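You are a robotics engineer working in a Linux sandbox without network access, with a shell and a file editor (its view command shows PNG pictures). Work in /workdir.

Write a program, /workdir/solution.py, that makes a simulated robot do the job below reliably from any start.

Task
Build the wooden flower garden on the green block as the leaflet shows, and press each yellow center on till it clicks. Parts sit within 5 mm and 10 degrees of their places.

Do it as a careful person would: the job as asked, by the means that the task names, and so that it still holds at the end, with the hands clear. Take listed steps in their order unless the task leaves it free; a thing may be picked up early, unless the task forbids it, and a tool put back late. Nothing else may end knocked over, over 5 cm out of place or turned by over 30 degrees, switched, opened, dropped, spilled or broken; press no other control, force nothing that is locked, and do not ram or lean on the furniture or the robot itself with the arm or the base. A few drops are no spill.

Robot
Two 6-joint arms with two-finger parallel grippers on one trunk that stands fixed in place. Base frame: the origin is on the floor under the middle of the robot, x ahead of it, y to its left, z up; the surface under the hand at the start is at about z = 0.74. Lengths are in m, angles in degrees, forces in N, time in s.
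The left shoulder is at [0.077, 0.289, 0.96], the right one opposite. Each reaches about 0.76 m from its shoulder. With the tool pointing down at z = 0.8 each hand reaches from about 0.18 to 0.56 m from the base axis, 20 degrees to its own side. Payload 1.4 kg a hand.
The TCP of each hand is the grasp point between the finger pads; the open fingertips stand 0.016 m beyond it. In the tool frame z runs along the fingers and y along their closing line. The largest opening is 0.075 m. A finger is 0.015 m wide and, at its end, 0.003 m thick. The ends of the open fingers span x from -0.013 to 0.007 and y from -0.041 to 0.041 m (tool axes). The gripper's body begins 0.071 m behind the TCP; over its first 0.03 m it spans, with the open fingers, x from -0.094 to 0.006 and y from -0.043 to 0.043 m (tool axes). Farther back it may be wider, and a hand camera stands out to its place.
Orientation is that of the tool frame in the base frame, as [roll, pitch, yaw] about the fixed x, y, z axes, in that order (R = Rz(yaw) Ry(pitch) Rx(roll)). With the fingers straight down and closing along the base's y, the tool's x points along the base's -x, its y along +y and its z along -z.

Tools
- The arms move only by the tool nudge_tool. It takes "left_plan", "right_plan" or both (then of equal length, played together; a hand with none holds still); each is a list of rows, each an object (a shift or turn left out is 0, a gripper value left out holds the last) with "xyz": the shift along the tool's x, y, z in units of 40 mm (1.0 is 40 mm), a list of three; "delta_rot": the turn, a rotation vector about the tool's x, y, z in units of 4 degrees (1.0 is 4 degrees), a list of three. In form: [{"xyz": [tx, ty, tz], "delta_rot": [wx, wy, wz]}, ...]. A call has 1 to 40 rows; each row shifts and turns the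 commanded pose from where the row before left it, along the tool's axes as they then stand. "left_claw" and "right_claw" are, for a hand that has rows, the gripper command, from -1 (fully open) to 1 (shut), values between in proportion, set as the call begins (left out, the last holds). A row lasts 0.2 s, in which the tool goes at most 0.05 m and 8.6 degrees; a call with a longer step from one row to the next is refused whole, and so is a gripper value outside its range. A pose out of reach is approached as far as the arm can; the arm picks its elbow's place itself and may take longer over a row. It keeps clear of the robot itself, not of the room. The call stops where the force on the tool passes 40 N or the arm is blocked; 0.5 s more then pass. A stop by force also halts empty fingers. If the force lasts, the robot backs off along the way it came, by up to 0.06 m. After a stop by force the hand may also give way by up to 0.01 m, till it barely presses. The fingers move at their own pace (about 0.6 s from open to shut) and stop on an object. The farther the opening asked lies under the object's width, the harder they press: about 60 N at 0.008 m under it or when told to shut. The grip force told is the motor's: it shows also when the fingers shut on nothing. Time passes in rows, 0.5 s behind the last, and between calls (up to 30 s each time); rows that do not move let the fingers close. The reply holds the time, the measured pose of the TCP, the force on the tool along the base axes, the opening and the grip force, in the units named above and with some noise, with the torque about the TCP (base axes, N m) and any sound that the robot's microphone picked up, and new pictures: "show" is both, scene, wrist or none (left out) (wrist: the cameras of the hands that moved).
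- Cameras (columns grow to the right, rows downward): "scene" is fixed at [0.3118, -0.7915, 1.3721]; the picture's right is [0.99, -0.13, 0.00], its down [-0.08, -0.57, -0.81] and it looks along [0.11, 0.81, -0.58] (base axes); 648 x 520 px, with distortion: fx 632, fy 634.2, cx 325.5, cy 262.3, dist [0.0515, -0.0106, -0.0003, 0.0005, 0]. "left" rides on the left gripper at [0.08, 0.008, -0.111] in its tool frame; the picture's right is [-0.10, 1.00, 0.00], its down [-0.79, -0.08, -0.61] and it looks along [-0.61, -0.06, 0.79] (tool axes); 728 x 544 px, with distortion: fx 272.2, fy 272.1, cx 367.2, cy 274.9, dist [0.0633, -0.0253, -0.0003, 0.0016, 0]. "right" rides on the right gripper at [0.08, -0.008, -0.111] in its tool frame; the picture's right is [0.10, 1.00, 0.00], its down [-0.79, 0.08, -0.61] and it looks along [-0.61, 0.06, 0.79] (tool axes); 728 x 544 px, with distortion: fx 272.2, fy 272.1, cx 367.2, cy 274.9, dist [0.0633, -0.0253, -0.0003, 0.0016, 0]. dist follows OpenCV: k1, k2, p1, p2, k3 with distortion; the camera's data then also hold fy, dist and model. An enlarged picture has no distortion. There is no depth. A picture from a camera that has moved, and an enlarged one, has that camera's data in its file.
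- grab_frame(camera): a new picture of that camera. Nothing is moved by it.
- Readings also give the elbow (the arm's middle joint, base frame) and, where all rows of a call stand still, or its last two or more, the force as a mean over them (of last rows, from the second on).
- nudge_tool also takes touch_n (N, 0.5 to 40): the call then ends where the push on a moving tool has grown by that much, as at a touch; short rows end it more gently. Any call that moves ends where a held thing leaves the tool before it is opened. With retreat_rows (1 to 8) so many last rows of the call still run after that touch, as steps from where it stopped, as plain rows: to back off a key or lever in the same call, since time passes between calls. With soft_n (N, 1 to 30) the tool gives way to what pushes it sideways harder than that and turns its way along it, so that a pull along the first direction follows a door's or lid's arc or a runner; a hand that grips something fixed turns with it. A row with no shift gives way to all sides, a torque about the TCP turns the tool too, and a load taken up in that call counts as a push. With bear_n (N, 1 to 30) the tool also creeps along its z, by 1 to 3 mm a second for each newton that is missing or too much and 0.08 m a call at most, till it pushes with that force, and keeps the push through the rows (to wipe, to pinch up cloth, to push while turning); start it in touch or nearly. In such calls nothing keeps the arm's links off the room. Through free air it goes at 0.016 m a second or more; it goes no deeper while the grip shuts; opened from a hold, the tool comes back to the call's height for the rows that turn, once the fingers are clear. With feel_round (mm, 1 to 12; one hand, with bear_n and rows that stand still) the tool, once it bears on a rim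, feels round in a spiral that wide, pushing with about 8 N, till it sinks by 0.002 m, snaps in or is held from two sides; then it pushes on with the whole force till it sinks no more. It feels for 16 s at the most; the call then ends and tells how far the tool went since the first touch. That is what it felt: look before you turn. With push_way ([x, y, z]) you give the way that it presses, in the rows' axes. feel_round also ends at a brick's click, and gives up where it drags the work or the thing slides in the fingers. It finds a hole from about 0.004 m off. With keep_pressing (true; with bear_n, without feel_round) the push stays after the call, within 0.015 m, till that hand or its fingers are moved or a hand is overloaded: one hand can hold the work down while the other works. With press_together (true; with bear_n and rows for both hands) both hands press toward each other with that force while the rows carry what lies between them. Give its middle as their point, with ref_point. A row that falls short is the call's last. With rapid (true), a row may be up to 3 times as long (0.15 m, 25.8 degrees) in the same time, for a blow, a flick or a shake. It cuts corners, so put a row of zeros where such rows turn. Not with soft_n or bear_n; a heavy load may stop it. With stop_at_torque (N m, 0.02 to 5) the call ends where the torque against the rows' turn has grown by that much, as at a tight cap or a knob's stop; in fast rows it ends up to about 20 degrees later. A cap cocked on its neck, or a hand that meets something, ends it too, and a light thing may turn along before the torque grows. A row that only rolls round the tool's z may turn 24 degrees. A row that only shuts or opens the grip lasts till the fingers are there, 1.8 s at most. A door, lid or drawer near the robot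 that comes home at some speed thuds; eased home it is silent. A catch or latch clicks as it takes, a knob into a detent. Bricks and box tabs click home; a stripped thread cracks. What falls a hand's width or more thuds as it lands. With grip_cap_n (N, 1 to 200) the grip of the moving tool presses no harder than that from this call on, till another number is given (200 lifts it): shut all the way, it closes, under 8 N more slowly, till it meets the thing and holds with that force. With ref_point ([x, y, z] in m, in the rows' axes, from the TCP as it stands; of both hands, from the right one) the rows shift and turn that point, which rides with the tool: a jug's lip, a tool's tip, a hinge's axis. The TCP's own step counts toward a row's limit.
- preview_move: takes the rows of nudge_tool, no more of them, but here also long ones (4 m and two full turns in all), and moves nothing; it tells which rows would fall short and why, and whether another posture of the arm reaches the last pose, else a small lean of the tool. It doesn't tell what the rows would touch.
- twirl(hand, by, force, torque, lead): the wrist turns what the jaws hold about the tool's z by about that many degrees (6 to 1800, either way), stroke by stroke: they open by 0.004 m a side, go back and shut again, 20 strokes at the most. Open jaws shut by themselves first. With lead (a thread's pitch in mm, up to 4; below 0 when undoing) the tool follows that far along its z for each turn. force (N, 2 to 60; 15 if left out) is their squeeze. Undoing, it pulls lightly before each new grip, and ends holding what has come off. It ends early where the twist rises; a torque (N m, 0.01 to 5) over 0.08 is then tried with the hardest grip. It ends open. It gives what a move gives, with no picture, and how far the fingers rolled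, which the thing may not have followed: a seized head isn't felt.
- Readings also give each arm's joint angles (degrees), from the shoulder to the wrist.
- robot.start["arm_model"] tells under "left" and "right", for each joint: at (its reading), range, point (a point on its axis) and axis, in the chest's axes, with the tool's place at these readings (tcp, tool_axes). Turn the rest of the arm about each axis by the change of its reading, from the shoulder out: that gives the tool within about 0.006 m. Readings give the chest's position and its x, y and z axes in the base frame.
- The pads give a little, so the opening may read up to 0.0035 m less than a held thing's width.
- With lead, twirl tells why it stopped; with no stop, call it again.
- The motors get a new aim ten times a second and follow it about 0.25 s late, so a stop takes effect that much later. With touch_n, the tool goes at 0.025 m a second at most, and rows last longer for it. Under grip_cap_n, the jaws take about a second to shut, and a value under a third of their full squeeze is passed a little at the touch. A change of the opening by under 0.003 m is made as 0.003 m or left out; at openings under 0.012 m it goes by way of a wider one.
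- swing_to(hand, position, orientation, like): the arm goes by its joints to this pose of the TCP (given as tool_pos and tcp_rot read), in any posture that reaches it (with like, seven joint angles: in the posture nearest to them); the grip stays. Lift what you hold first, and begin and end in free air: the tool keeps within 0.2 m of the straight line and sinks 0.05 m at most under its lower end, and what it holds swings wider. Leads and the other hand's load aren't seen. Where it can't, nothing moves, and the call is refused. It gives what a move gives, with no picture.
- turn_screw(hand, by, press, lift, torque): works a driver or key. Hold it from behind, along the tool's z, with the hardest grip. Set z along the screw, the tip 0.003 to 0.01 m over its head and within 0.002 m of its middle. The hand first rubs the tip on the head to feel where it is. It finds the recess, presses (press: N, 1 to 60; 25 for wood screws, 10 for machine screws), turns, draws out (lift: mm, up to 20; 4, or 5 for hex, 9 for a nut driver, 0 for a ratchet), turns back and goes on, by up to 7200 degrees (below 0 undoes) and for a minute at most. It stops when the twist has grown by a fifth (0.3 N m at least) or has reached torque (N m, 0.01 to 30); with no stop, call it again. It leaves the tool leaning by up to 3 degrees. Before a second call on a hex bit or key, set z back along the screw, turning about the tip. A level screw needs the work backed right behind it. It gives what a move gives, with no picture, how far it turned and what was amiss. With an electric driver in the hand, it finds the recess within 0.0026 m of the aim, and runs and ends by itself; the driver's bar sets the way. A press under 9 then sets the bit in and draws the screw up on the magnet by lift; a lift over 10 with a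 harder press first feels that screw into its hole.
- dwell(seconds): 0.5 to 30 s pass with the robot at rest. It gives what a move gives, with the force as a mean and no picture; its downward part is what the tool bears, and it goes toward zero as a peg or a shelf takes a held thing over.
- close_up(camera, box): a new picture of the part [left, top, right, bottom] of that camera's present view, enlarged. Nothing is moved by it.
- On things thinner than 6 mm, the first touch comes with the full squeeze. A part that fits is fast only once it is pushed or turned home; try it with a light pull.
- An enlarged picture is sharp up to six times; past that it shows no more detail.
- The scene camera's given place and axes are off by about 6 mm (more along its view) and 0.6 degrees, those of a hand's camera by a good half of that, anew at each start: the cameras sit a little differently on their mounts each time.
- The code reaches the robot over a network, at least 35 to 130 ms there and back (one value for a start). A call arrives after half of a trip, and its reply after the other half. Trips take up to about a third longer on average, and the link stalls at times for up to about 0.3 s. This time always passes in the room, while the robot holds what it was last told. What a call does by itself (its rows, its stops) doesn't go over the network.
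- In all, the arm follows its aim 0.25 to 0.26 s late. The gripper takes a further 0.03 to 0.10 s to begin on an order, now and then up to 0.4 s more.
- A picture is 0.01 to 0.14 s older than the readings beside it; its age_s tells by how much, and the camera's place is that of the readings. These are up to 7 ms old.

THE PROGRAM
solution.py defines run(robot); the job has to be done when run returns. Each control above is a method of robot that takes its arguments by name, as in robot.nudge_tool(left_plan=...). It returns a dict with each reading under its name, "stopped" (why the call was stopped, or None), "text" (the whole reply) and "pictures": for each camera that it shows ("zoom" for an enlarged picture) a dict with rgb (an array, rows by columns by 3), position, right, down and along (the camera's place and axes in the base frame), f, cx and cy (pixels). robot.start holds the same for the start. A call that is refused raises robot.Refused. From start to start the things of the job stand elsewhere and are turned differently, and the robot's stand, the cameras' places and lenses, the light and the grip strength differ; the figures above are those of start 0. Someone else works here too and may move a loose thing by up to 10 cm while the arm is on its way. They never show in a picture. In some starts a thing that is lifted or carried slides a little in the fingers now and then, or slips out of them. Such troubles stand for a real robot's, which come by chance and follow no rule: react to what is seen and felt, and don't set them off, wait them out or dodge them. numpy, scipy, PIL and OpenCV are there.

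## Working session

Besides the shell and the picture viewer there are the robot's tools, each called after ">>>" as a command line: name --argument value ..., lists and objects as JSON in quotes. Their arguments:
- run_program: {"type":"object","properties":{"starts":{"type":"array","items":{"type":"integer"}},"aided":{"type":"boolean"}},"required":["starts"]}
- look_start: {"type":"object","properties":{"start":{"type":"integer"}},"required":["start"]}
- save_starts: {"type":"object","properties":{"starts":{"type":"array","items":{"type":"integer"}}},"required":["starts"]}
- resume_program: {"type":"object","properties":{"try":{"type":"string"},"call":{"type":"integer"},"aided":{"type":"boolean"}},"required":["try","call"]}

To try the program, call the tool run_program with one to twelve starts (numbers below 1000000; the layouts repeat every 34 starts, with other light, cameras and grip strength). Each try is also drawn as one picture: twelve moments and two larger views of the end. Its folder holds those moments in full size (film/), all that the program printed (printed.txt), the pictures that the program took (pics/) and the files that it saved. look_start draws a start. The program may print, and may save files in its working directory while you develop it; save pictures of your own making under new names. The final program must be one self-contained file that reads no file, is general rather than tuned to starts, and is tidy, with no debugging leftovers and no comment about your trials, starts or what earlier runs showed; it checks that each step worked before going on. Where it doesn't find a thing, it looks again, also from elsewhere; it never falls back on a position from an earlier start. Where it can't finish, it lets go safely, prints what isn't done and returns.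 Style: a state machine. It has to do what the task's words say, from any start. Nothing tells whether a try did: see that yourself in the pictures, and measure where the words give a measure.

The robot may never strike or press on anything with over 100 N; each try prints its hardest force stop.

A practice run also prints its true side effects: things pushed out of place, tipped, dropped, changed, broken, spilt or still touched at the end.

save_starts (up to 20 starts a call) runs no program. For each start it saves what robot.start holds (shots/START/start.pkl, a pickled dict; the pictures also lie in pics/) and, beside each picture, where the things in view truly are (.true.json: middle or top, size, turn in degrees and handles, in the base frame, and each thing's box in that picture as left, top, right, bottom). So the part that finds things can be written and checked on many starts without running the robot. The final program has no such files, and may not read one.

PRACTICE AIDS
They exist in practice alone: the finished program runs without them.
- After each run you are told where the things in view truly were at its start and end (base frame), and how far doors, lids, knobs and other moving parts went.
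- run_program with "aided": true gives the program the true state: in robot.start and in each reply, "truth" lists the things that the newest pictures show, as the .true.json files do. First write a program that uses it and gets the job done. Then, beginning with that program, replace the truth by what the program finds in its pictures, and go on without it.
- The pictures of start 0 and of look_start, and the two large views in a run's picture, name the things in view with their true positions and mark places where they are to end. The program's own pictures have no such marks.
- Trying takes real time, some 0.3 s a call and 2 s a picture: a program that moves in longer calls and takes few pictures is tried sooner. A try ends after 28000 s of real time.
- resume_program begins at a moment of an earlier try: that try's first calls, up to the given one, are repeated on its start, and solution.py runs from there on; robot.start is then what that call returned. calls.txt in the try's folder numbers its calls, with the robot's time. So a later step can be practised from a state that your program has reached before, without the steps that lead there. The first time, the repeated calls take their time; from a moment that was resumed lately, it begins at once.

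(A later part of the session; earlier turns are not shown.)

```bash
cd /workdir && cat src/j_machine.py
```

```text
# --------------------------------------------------------------------------
# The state machine
# --------------------------------------------------------------------------

NAMES = ('lawn', 'holder', 'long stem', 'middling stem', 'short stem', 'fence', 'pink blossom', 'purple blossom',
         'red blossom', 'toadstool', 'leaf', 'leaf', 'leaf', 'center', 'center', 'center')

PATIENCE = 30  # setbacks

# Where to look round from: the hand, its x and y, heading and lean.  The first round is always made.
FIRST_ROUND = (('right', 0.24, -0.14, 0, 10), ('right', 0.24, -0.26, 0, 0), ('right', 0.36, -0.32, 20, 0),
               ('right', 0.36, -0.20, -40, 10), ('right', 0.44, -0.20, 0, 10),
               ('left', 0.24, -0.02, 0, 10), ('left', 0.36, 0.04, -20, 10), ('left', 0.36, 0.28, -80, 0))
SECOND_ROUND = (('left', 0.36, 0.22, 40, 0), ('left', 0.28, 0.28, -80, 0), ('left', 0.24, 0.04, 0, 0),
                ('right', 0.44, -0.26, 0, 20), ('right', 0.40, -0.26, -60, 30), ('right', 0.32, -0.44, 40, 0))


class Gardener:
    """Each state is a method that does its piece of work, checks it, and returns the next state."""

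    def __init__(self, robot):
        belief = Belief()
        self.refusal = robot.Refused
        self.things = [Thing(belief, name) for name in NAMES]
        self.lawn, self.holder, self.steps = *self.things[:2], leaflet(self.things)
        self.hands = {name: Worker(robot, belief, name, self.things) for name in ('right', 'left')}
        self.hand, self.step, self.haul, self.part = self.hands['right'], self.steps[0], None, None
        self.target = np.eye(4)  # the tool pose that the hand is bound for
        self.origin = np.eye(4)  # where the held part was picked up
        self.turn = 0.0  # which of the part's equal poses it is put on in
        self.sights = self.blind = self.setbacks = 0
        self.in_the_way, self.inspected, self.trouble = [], False, None

    def run(self, state):
        while state:
            try:
                state = state()
            except (Setback, self.refusal) as trouble:
                self.trouble, self.setbacks = str(trouble), self.setbacks + 1
                state = self.recover if self.setbacks < PATIENCE + 6 else None

    # Helpers

    def use(self, hand):
        """Only one hand works at a time; the other waits at its own side."""
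        for other in self.hands.values():
            if other is not hand and not other.parked:
                self.hand = other
                other.park()
        self.hand = hand

    def able_hands(self):
        return [hand for hand in self.hands.values() if hand.has_bearings]

    def look_from(self, name, x, y, heading, lean):
        self.use(self.hands[name])
        T = pose([x, y, 0.99], tool_turn(heading * DEG, lean * DEG))
        self.hand.travel(inverse(T, self.hand.side), show='wrist')
        self.hand.view().review()

    def flower(self, step):
        """The done steps whose parts move when this step's part is touched: a stem and all that is on it."""
        root = step.part if step.base is self.lawn else step.base
        return [other for other in self.steps if other.part and root in (other.part, other.base)]

    def unsettle(self, step):
        """Allow for a stem having toppled to another side of its hole, and for what is on it having turned."""
        for other in self.flower(step):
            turn = rot_z(yaw_of(other.part.local))
            other.part.put(other.base, other.seat @ pose(turn=turn), other.play())

    def glance(self, view, step):
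        for other in self.flower(step):
            view.glance(other.part)

    def grasp_pose(self):
        part, grip = self.part, self.haul.grip
        way = room_for(part, self.things).best(self.hand, part, part.handy(), grip)
        self.target = way.T @ grip.T
        return self.target if way.cost < NEVER else None

    def tool_at(self, up):
        """Where the tool has to be for the held part to be so far above its goal."""
        goal = self.haul.spot if self.haul.spot is not None else self.step.goal()
        if self.haul.spot is not None:
            return shifted(goal @ pose(turn=rot_z(self.turn)), up * UP) @ inv(self.part.local)
        return goal @ pose(up * UP, rot_z(self.turn)) @ inv(self.part.local)

    def offset(self):
        """Where the held part's foot is from its seat, along the seat's axes."""
        return apply(inv(self.step.goal()), self.part.world()[:3, 3])

    def meeting(self):
        """Points around the held part's foot and around the mouth that it goes to."""
        foot = self.part.shape.points[self.part.shape.points[:, 2] < 0.02]
        mouth = box((-9, 9), (-9, 9), (-20 * (self.step.base is not self.lawn), 0)) * MM + self.step.depth * UP
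        return np.vstack([apply(self.part.world(), foot), apply(self.step.goal(), mouth)])

    def hover(self, gate, tolerances):
        """Come down to just over a gate, again and again until lined up.  False if something is in the way."""
        inner = gate < self.step.depth
        for allowed in np.array(tolerances) * MM + 0.3 * MM * inner:
            offset = self.offset()
            if norm(offset[:2]) < allowed and gate + 0.8 * MM < offset[2] < gate + 6 * MM:
                break
            self.hand.settle(self.tool_at(gate + 2.5 * MM), self.tool_at(gate + (9 if inner else 13) * MM))
            if self.offset()[2] > gate + 10 * MM:
                return False
        return True

    def sink(self, height):
        """Lower the held part to a height above its seat.  False if it does not get there."""
        self.hand.glide(self.tool_at(height), 0.004)
        return self.offset()[2] < max(height + 3.2 * MM, 6 * MM)

    # States

    def survey(self):
        for vantage in FIRST_ROUND + SECOND_ROUND:
            if vantage in FIRST_ROUND or not all(thing.found for thing in self.things):
                self.look_from(*vantage)
        self.in_the_way = [thing for thing in self.things if thing.name in {step.name for step in self.steps[5:]}]
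        return self.choose

    def prepare(self):
        """Move a part while it can still be reached, if the flowers would hem it in."""
        self.part = self.in_the_way.pop()
        if not (self.part.found and self.lawn.found):
            return self.choose
        self.haul, self.sights, self.blind = plan_ahead(self.steps, self.part, self.able_hands(), self.things), 0, 0
        return self.approach if self.haul else self.choose

    def choose(self):
        """See to the parts that are on, then take up the next step with the part and grip that suit it best."""
        unseen = [step for step in self.steps if step.part and not step.verdict and step.looks < 4]
        askew = [step for step in self.steps[::-1] if step.verdict == 'askew' and step.hauls < 6]
        undone = [step for step in self.steps if not step.part][:1]
        if self.setbacks >= PATIENCE:
            return self.finish
        if self.in_the_way:
            return self.prepare
        if unseen:
            self.step = unseen[-1]
            return self.inspect
        if not askew and not undone and not self.inspected:
            self.inspected = True
            for step in self.steps:
                step.verdict, step.looks = None, 0
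            return self.choose
        self.step = step = next(iter(askew + undone), None)
        if not step or step.hauls >= 9 or step.searches >= 3:
            return self.finish
        step.hauls += 1
        if step.part:
            hauls = [plan_straightening(step, self.able_hands(), self.things)]
        else:
            hauls = [plan(step, thing, self.able_hands(), self.things) for thing in self.things
                     if thing.name == step.name and thing.found and not thing.placed]
        if not hauls or min(hauls, key=COST).cost >= NEVER:
            return self.choose if step.part else self.search
        self.haul = min(hauls, key=COST)
        self.part, self.sights, self.blind = self.haul.part, 0, 0
        return self.approach

    def search(self):
        """Look for the step's part: around where it was last, then everywhere."""
        self.step.searches += 1
        sought = [thing for thing in self.things if thing.name == self.step.name and not thing.placed]
        for vantage in FIRST_ROUND + SECOND_ROUND:
            self.look_from(*vantage)
            if any(thing.certain for thing in sought):
                break
        return self.choose

    def approach(self):
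        """Hover over the part and see exactly where it is now."""
        self.use(self.haul.hand)
        hand, part, T = self.hand, self.part, self.grasp_pose()
        if T is None:
            return self.choose
        hand.travel(hand.reach(shifted(T, HOVER * UP)), show='wrist', **hand.claw(self.haul.grip.wide))
        before, view = part.world(), hand.view()
        part.stir()
        view.review()
        if not part.found or norm(part.world()[:3, 3] - before[:3, 3]) > 0.02:
            return self.choose
        part.stir()
        if part.placed:
            self.unsettle(self.step)
            self.glance(view, self.step)
        if not hand.close_up(view, apply(part.world(), part.shape.corners)).observe(part, 12) and not part.placed:
            part.forget()
            raise Setback(f'the {part.name} cannot be made out')
        return self.grip

    def grip(self):
        """Come down, see that the part still lies between the fingers, and shut them."""
        hand, part, grip, T = self.hand, self.part, self.haul.grip, self.grasp_pose()
        if T is None:
            return self.choose
        hand.glide(shifted(T, (HOVER - 8 * MM) * UP), free=True)
        for _ in range(3):
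            if norm((hand.world() - T)[:2, 3]) > 2 * MM:
                hand.settle(shifted(T, (HOVER - 8 * MM) * UP), shifted(T, HOVER * UP))
        hand.glide(T, 0.007, show='wrist')
        view = hand.view()
        if not (view.observe(part, 3) or view.fit(part, least=0.35) or view.filled(part)[1] > 0.5 or part.placed):
            part.forget()
            raise Setback(f'the {part.name} is no longer there')
        T = nearest_equal(part, part.handy(), T @ inv(grip.T)) @ grip.T
        hand.fingers(0)
        if not -4.5 * MM < hand.opening - grip.width < 3 * MM:
            raise Setback(f'the fingers missed the {part.name}')
        miss = pose_twist(inv(hand.world()) @ T) * [1, 0, 1, 0, 1, 0]  # the pads square up the rest
        self.origin = part.world()
        part.put(hand, twist_pose(miss) @ inv(grip.T), np.zeros((6, 6)))
        hand.load, packed, part.packed = part, part.packed, False
        hand.loosen(0.5)
        if part.placed:
            return self.straighten
        if packed:  # it would jam in the holder unless it stands upright
            foot = apply(part.world(), HOLE_DEPTH / 2 * MM * UP) - (HOLE_DEPTH / 2 - 2) * MM * UP
            hand.glide(pose(foot, rot_z(yaw_of(part.world()))) @ inv(part.local), 0.004)
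            hand.lift(HOLE_DEPTH * MM, stride=0.006)
            self.holder.stir(3, 3)
        hand.lift(HOVER - packed * HOLE_DEPTH * MM)
        return self.carry

    def carry(self):
        """Bring the part to where the camera sees both it and what it goes onto."""
        hand, part, step, grip, spot = self.hand, self.part, self.step, self.haul.grip, self.haul.spot
        if spot is None:
            goal = step.goal()
            way = room_for(part, self.things, onto=step.base).best(hand, part, goal, grip, step)
        else:
            goal, way = spot, room_for(part, self.things).best(hand, part, spot, grip)
        self.target, self.turn = way.T @ grip.T, yaw_of(inv(goal) @ way.T)
        poses = sight_poses(hand, step, self.tool_at(step.depth)) if spot is None else [self.tool_at(0.03)]
        self.sights += 1
        if way.cost >= NEVER or not poses or self.sights > 10:
            return self.put_away if spot is None else self.let_go
        hand.travel(hand.reach(poses[self.blind % min(len(poses), 6)]), show='wrist')
        return self.sight if spot is None else self.set_down

    def sight(self):
        """Measure the held part and what it goes onto in the same pictures."""
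        hand, part, step = self.hand, self.part, self.step
        view, expected = hand.view(), step.goal()
        self.unsettle(step)
        if not view.take_bearings(self.lawn):
            raise Setback('the lawn is not in sight')
        if norm(step.goal()[:3, 3] - expected[:3, 3]) > 0.02:
            return self.carry
        if self.blind:
            hand.see_load(view, 1 + min(self.blind, 3))
        self.glance(view, step)
        close = hand.close_up(view, self.meeting())
        held = hand.see_load(close)
        riders = [other.part for other in self.flower(step) if 'blossom' in other.name]
        riders = [close.observe(rider, 6) for rider in riders]
        base = close.observe(step.base, 15)
        if not held or len(part.kind.feet) and not held.confirms(part.kind.feet, 4.2 * MM):
            self.blind += 1
            return self.carry
        tip = (step.seat[2, 3] + step.depth) * UP
        if step.base is not self.lawn and not any(riders) and not (base and base.confirms(tip, 2.9 * MM)):
            self.blind += 1
            return self.carry
        for thing in [part] + [other.part for other in self.flower(step)]:
            view.observe(thing, 3)
        tips = apply(inv(part.local), finger_shape(round(hand.opening / MM), False).corners)
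        slid = tips[:, 2].min() < -1.0 * MM and step.force or tilt_of(self.haul.grip.T @ part.local) > 20 * DEG
        return self.put_away if slid else self.line_up

    def line_up(self):
        """Hold the part just over the mouth, and make sure of it in a last look."""
        hand, part, step = self.hand, self.part, self.step
        self.hover(step.depth, (1.0, 1.5))
        view = hand.view()
        hand.loosen(0.15)
        if not view.accept(self.lawn, view.fit(self.lawn, 2, least=0.5)) and view.filled(self.lawn)[0] > 0.4:
            return self.back_out
        close = hand.close_up(view, self.meeting())
        if not close.accept(part, close.fit(part, 3, least=part.kind.support - 0.1)):
            return self.back_out
        close.observe(step.base, 3)
        for other in self.flower(step):
            (close if 'blossom' in other.name else view).observe(other.part, 2)
        return self.enter

    def enter(self):
        """Lower the part bit by bit, and feel from how far it sinks whether it goes on."""
        step, last = self.step, 3 * MM if self.step.force else -0.7 * MM
        self.hand.clicks = 0
        for gate, tries in step.gates:
            if gate < step.depth and not self.sink(gate + 3 * MM):
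                return self.back_out
            if not any(self.hover(gate, (0.6, 0.6, 0.7, 0.8, 1.0, 1.3)) and self.sink(gate - 5.5 * MM)
                       for _ in range(tries)):
                return self.back_out
        heights = gate - np.array([11.5, 21, 31]) * MM
        if not all(self.sink(height) for height in [*heights[heights > last + 2 * MM], last]):
            return self.back_out
        return self.press if step.force else self.release

    def back_out(self):
        """Lift the part clear, to measure everything afresh from another side."""
        self.hand.glide(self.tool_at(self.step.depth + 14 * MM), 0.01)
        self.hand.loosen(0.4)
        self.blind += 1
        return self.carry

    def press(self):
        """Press a center on along its stem, harder and harder, until it clicks."""
        hand, along = self.hand, -self.step.goal()[:3, 2]
        force = 0
        while force < 37 and not hand.clicks:
            force += 3
            if not hand.bear(self.tool_at(self.offset()[2] - 0.6 * MM), force * along):
                break
        for force in np.linspace(force * (not hand.adrift), 0, 4)[1:]:
            hand.bear(self.tool_at(self.offset()[2] + 1.2 * MM), force * along)
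        return self.release if hand.clicks else self.back_out

    def straighten(self):
        """Turn a part that sits askew about its stem, and put it down on its seat."""
        hand, part, period = self.hand, self.part, 2 * np.pi / self.part.kind.symmetry
        hand.see_load(hand.view())
        yaw, height, arc = yaw_of(inv(self.step.goal()) @ part.world()), max(self.offset()[2], 0.3 * MM), []
        for self.turn in np.linspace(yaw, round(yaw / period) * period, 6)[1:]:
            arc.append(hand.reach(self.tool_at(height)))
        hand.move(arc, 0.006, free=False)
        hand.glide(self.tool_at(-0.3 * MM), 0.004)
        return self.release

    def release(self):
        hand, part, step = self.hand, self.part, self.step
        hand.fingers(self.haul.grip.slack)
        part.put(step.base, step.seat, step.play())
        hand.load, hand.burden, part.placed, step.part = None, np.zeros(6), True, part
        for other in self.flower(step):
            other.verdict, other.looks, other.doubts = None, 0, 0
        hand.lift(max(step.depth + 0.015, HOVER), show='wrist')
        return self.check

    def inspect(self):
        """Go and look at a part that is on, from a new side each time."""
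        step = self.step
        poses = vantages(self.able_hands(), step.part, self.things)
        step.looks += 1
        if not poses:
            return self.choose
        hand, T = poses[(step.looks - 1) * 2 % len(poses)]
        self.use(hand)
        hand.travel(hand.reach(T), show='wrist', **hand.claw(FULL_OPENING))
        return self.check

    def check(self):
        """Judge how the step's part sits, and all else that shares its stem."""
        hand, steps = self.hand, self.flower(self.step)
        view = hand.view()
        self.unsettle(self.step)
        if not view.take_bearings(self.lawn):
            return self.choose
        self.glance(view, self.step)
        parts = [apply(step.part.world(), step.part.shape.corners) for step in steps[len(steps) > 1:]]
        close = hand.close_up(view, np.vstack(parts))
        view.observe(steps[0].part, 6)
        for step in steps[::-1]:
            part = step.part
            part.doubt(spread([0, 0, 2], 0))
            if close.observe(part, 12):
                error = pose_twist(inv(step.seat) @ part.local)
                turned = abs(wrap(error[5], 2 * np.pi / part.kind.symmetry)) > 6 * DEG and part.kind.symmetry < ROUND
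                high = error[2] > 3.5 * MM and not step.force  # a center has clicked
                step.verdict, step.doubts = 'askew' if turned or high else 'good', 0
            elif len(steps) > 1 and step is steps[0]:
                step.verdict = steps[1].verdict and 'good'
            else:
                sight, coloured = view.filled(part)
                step.doubts += sight > 0.5 and coloured < 0.25
                if step.doubts >= 2:
                    step.part, step.verdict, part.placed, part.eyes = None, None, False, []
        return self.choose

    def put_away(self):
        """Give up on this grip, and choose a place for the part: where it came from, or else a free spot."""
        hand, part, space = self.hand, self.part, room_for(self.part, self.things)
        hand.mishaps.append(self.target)
        places = [pose([*spot, 0], rot_z(yaw * DEG)) @ rest.T for rest in part.kind.rests
                  for spot in spots(part, self.things) for yaw in range(0, 360 // rest.symmetry, 45)]
        options = (space.best(hand, part, T, self.haul.grip) for T in [self.origin] + places)
        way = next((way for way in options if way.cost < 12 and space.gap(part.shape, way.T) > -HOLE_DEPTH * MM), None)
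        self.haul = self.haul._replace(spot=way.T if way else self.origin)
        self.sights, self.setbacks = 0, self.setbacks + 1
        return self.carry if way else self.let_go

    def set_down(self):
        """Put the part on its spot."""
        hand, part, spot = self.hand, self.part, self.haul.spot
        view = hand.view()
        view.review()
        hand.see_load(hand.close_up(view, apply(part.world(), part.shape.corners)))
        hand.settle(self.tool_at(0.021), self.tool_at(0.03))
        hand.glide(self.tool_at(-1.5 * MM), 0.006)
        hand.fingers(self.haul.grip.wide)
        part.lay(spot, 3, 5)
        hand.load = None
        if part.name in HOLDER_PLACES and part.upright:
            part.eyes, part.packed = [], True
        hand.lift(HOVER)
        return self.choose

    def let_go(self):
        """With nowhere to put the part, lower it onto whatever is below and open the fingers."""
        hand, part = self.hand, self.hand.load
        drop = part.cloud()[:, 2].min() - TABLE
        hand.send([shifted(hand.aim, -down * UP) for down in np.arange(0.005, drop + 0.006, 0.005)], touch_n=8)
        hand.fingers(self.haul.grip.wide)
        hand.load, part.eyes, part.placed = None, [], False
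        hand.withdraw()
        return self.choose

    def recover(self):
        """Get clear, and go on from what the hand still holds."""
        hand, part = self.hand, self.hand.load
        if part and not hand.holding:
            part.lay(pose([*part.world()[:2, 3], TABLE]))
            hand.load, part.eyes, part.placed = None, [], False
        else:
            hand.mishaps.append(self.target)
        if hand.squeeze > 10 and not hand.load:
            hand.fingers(self.haul.grip.wide)
        if hand.world()[2, 3] < 0.98:
            hand.withdraw()
        if hand.load:
            return self.carry if self.setbacks < PATIENCE else self.let_go
        hand.view().review()
        return self.choose

    def finish(self):
        for hand in self.hands.values():
            self.hand = hand
            hand.park()
        for step in self.steps:
            if step.verdict != 'good':
                print('not done:', step.name, step.verdict)


def run(robot):
    gardener = Gardener(robot)
    gardener.run(gardener.survey)
```

```bash
cd /workdir && export OMP_NUM_THREADS=1 && cat dev/at.py | head -60; cat dev/trace.py; cat dev/opt.py; cat dev/ed.py; ls runs | tail -12
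```

```text
from devlib import *
import re
GATE={'fence':18,'toadstool':18,'stem':18,'leaf':60,'blossom':18,'center':9}
def attempts(pats):
  out=[]
  for run in sorted(sum((glob.glob('runs/'+p+'*') for p in pats),[])):
    L=pickle.load(open(run+'/log.pkl','rb')); yaw=next(t['yaw'] for t in L[0]['truth'] if t['name']=='lawn block')*DEG
    state=None; prev=None
    for l in open(run+'/trace.txt'):
        if l[0]!=' ':
            state=l.split()[0]
            if state=='APPROACH': w=l.split(); k=w.index('lean'); hand=w[k-1]; name=w[k-2]; lean=int(w[k+1]); full=' '.join(w[3:k-1])
            if state=='ENTER': done=False
            continue
        m=re.match(r'\s+(?:@(\d+) t\d+ |=)off \[(\S+) (\S+) (\S+)\](?: F \[(\S+) (\S+) (\S+)\])?',l)
        if not m or state!='ENTER' or done: continue
        o=np.array(m.groups()[1:4],float); g=GATE[name]
        if m[1] and prev is not None and prev[2]<g+7 and o[2]<prev[2]-.3 and o[2]<g+.8:
            T=rp(L[int(m[1])],hand); Rr=rot_z(yaw-yaw_of(T@pose(turn=np.diag([-1,1,-1.]))))
            okk=o[2]<max(g-5.5+3.2,6)
            out.append(dict(run=run[5:],n=int(m[1]),name=name,full=full,hand=hand,lean=lean,h=Rr@prev-[0,0,g],e=Rr@o-[0,0,g],ok=okk,F=float(m[7]))); done=okk
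        prev=o
  return out
if __name__=='__main__':
  A=attempts(sys.argv[1:])
  for nm in GATE:
    a=[x for x in A if x['name']==nm]; print('==',nm,len(a),sum(x['ok'] for x in a))
    s=np.array([[*x['h'],*x['e']] for x in a if x['ok']]); print(' ok mean',s.mean(0),'sd',s.std(0))
    if nm in('blossom','center','leaf'):
      for x in a:
        if not x['ok'] and not(x['run'].endswith('25') and x['n']>500): print('  X',x['run'],x['n'],x['full'][:3],x['hand'][0],x['lean'],x['h'].round(1),x['e'].round(1),x['F'])
# dev wrapper: traces states, fits and moves; checkpoints for resume
import copy
TN={'fence':'picket fence','lawn':'lawn block','holder':'stem block','toadstool':'wooden toadstool','leaf':'leaf pair','center':'flower center'}
OUT=open('trace.txt','w'); G=[None]
def say(*a): print(*a,file=OUT,flush=True)
def fm(x,n=1): return '['+' '.join(('%.'+str(n)+'f')%v for v in x)+']'
Spy.__getstate__=lambda s:{'x':0}
Spy.__setstate__=lambda s,d:None
def _ga(s,name):
    if name.startswith('__') or name=='r': raise AttributeError(name)
    def f(**k):
        r=getattr(s.r,name)(**k); s.note(name,k,r); return r
    return f
Spy.__getattr__=_ga
_fit=View.fit
def fit(self,thing,restarts=0,start=None,least=None):
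    made=[]; F=globals()['Fit']
    class Rec(F):
        def __init__(s,*a,**k): F.__init__(s,*a,**k); made.append(s)
    globals()['Fit']=Rec
    try: r=_fit(self,thing,restarts,start,least)
    finally: globals()['Fit']=F
    b=r or max(made,key=lambda f:f.count); g=G[0]
    if g and (thing is g.part or thing.placed or thing.name=='lawn'):
        n=max(i for i,e in enumerate(LOG) if e['pics'] and abs(next(iter(e['pics'].values()))['f']-self.picture.f)<.01)
        LOG[n]['extra'].setdefault('fits',[]).append(dict(name=thing.name,ok=r is not None,T=b.T,guess=b.guess,prior=inv(b.trust),start=start,restarts=restarts,screens=[(next((t.name for t in self.things if t.shape is sh),round(self.hand.opening/MM)),T) for sh,T in self.screens(thing)]))
        say('    #%d %s %s f%d sup %.2f n%d d%s s%s'%(n,'fit' if r else 'FAIL',thing.name,self.picture.f,b.support,b.count,fm(vec(inv(b.guess)@b.T)),fm(sig(b.cov),2)))
    return r
View.fit=fit
_send=Arm.send
def send(self,aims,still=0,**o):
    r=_send(self,aims,still,**o); g=G[0]; t=self.reply['text']
    ex=' '.join(l for l in t.split('\n') if not l.startswith(('left','right','chest','time','stops so')) and 'ictur' not in l)[:200]
    if g and g.now in('line_up','enter','straighten','release','press','grip','set_down') or not r:
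        say('    @%d t%.0f'%(len(LOG)-1,self.reply['time']),'off',fm(g.offset()/MM) if self.load and g.step else fm(self.world()[:3,3]/MM),'F',fm(self.force),'op %.1f sq %.0f'%(self.opening/MM,self.squeeze),'' if r else 'STOP',ex if (not r or 'heard' in t) else '')
    return r
Arm.send=send
def wrap_state(name):
    f=getattr(Gardener,name)
    def g(self):
        self.now=name; G[0]=self
        if name in CHECKPOINTS: rf,self.refusal=self.refusal,None; pickle.dump(self,open('ck%03d.pkl'%(len(LOG)-1),'wb')); self.refusal=rf
        say('%s @%d t%.0f'%(name.upper(),len(LOG)-1,self.hand.reply['time']),*(('%s %s lean %.0f x%.0f cost %.1f%s'%(self.part.name,self.haul.hand.name,self.haul.grip.lean/DEG,self.haul.grip.T[0,3]/MM,self.haul.cost,' RELAY'*(self.haul.spot is not None)),) if name=='approach' else (self.trouble,) if name=='recover' else ()))
        if name=='choose': say('    ',''.join('.?#P'[int(t.found)+int(t.certain)+int(t.placed)] for t in self.things))
        if name=='choose' and sum(s.part is not None for s in self.steps)>=LIMIT: return self.finish
        if name=='enter': say('    =off',fm(self.offset()/MM),'tilt %.1f'%(tilt_of(self.step.goal())/DEG))
        r=f(self)
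        if name=='check': say('    =chk',' '.join('%s:%s'%(s.name[:3]+s.name[-1],'?' if not s.verdict else ('!'*(s.verdict!='good')+'%.0f/%.0f'%(wrap(yaw_of(s.part.local),2*np.pi/s.part.kind.symmetry)/DEG if s.part.kind.symmetry<ROUND else tilt_of(s.part.local)/DEG,(s.part.local[2,3]-s.seat[2,3])/MM))) for s in self.flower(self.step)))
        return r
    g.__name__=name; setattr(Gardener,name,g)
CHECKPOINTS=('choose',); LIMIT=99; RESUME=None
for _n in [n for n in('survey','choose','search','approach','grip','carry','sight','line_up','enter','back_out','straighten','press','release','check','set_down','recover','finish','inspect','put_away','let_go') if hasattr(Gardener,n)]: wrap_state(_n)
def run(robot):
    import types; m=types.ModuleType(__name__); m.__dict__.update(globals()); sys.modules[__name__]=m
    R=Spy(robot)
    try:
        if RESUME:
            g=pickle.load(open(RESUME,'rb'))
            for h in g.hands.values(): h.robot=R
            g.refusal=R.Refused; g.run(g.choose)
        else: g=Gardener(R); g.run(g.survey)
    finally: R.dump()
LIMIT=99
def sub(f,a,b,n=1):
    s=open(f).read(); assert s.count(a)>=1,(f,a); open(f,'w').write(s.replace(a,b) if n==0 else s.replace(a,b,n))
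def cut(f,a,b,new):
    s=open(f).read(); i=s.index(a); j=s.index(b,i) if b else len(s); open(f,'w').write(s[:i]+new+s[j:])
A,B,C,D,E,F,G,H,I,J=['/workdir/src/'+n+'.py' for n in 'a_geometry b_shapes c_vision d_belief e_arm f_things g_sight h_plan i_crew j_machine'.split()]
022_start10
022_start11
022_start25
022_start3
022_start30
022_start4
022_start8
mock0
mock1
mock18
mock2
mock4
```

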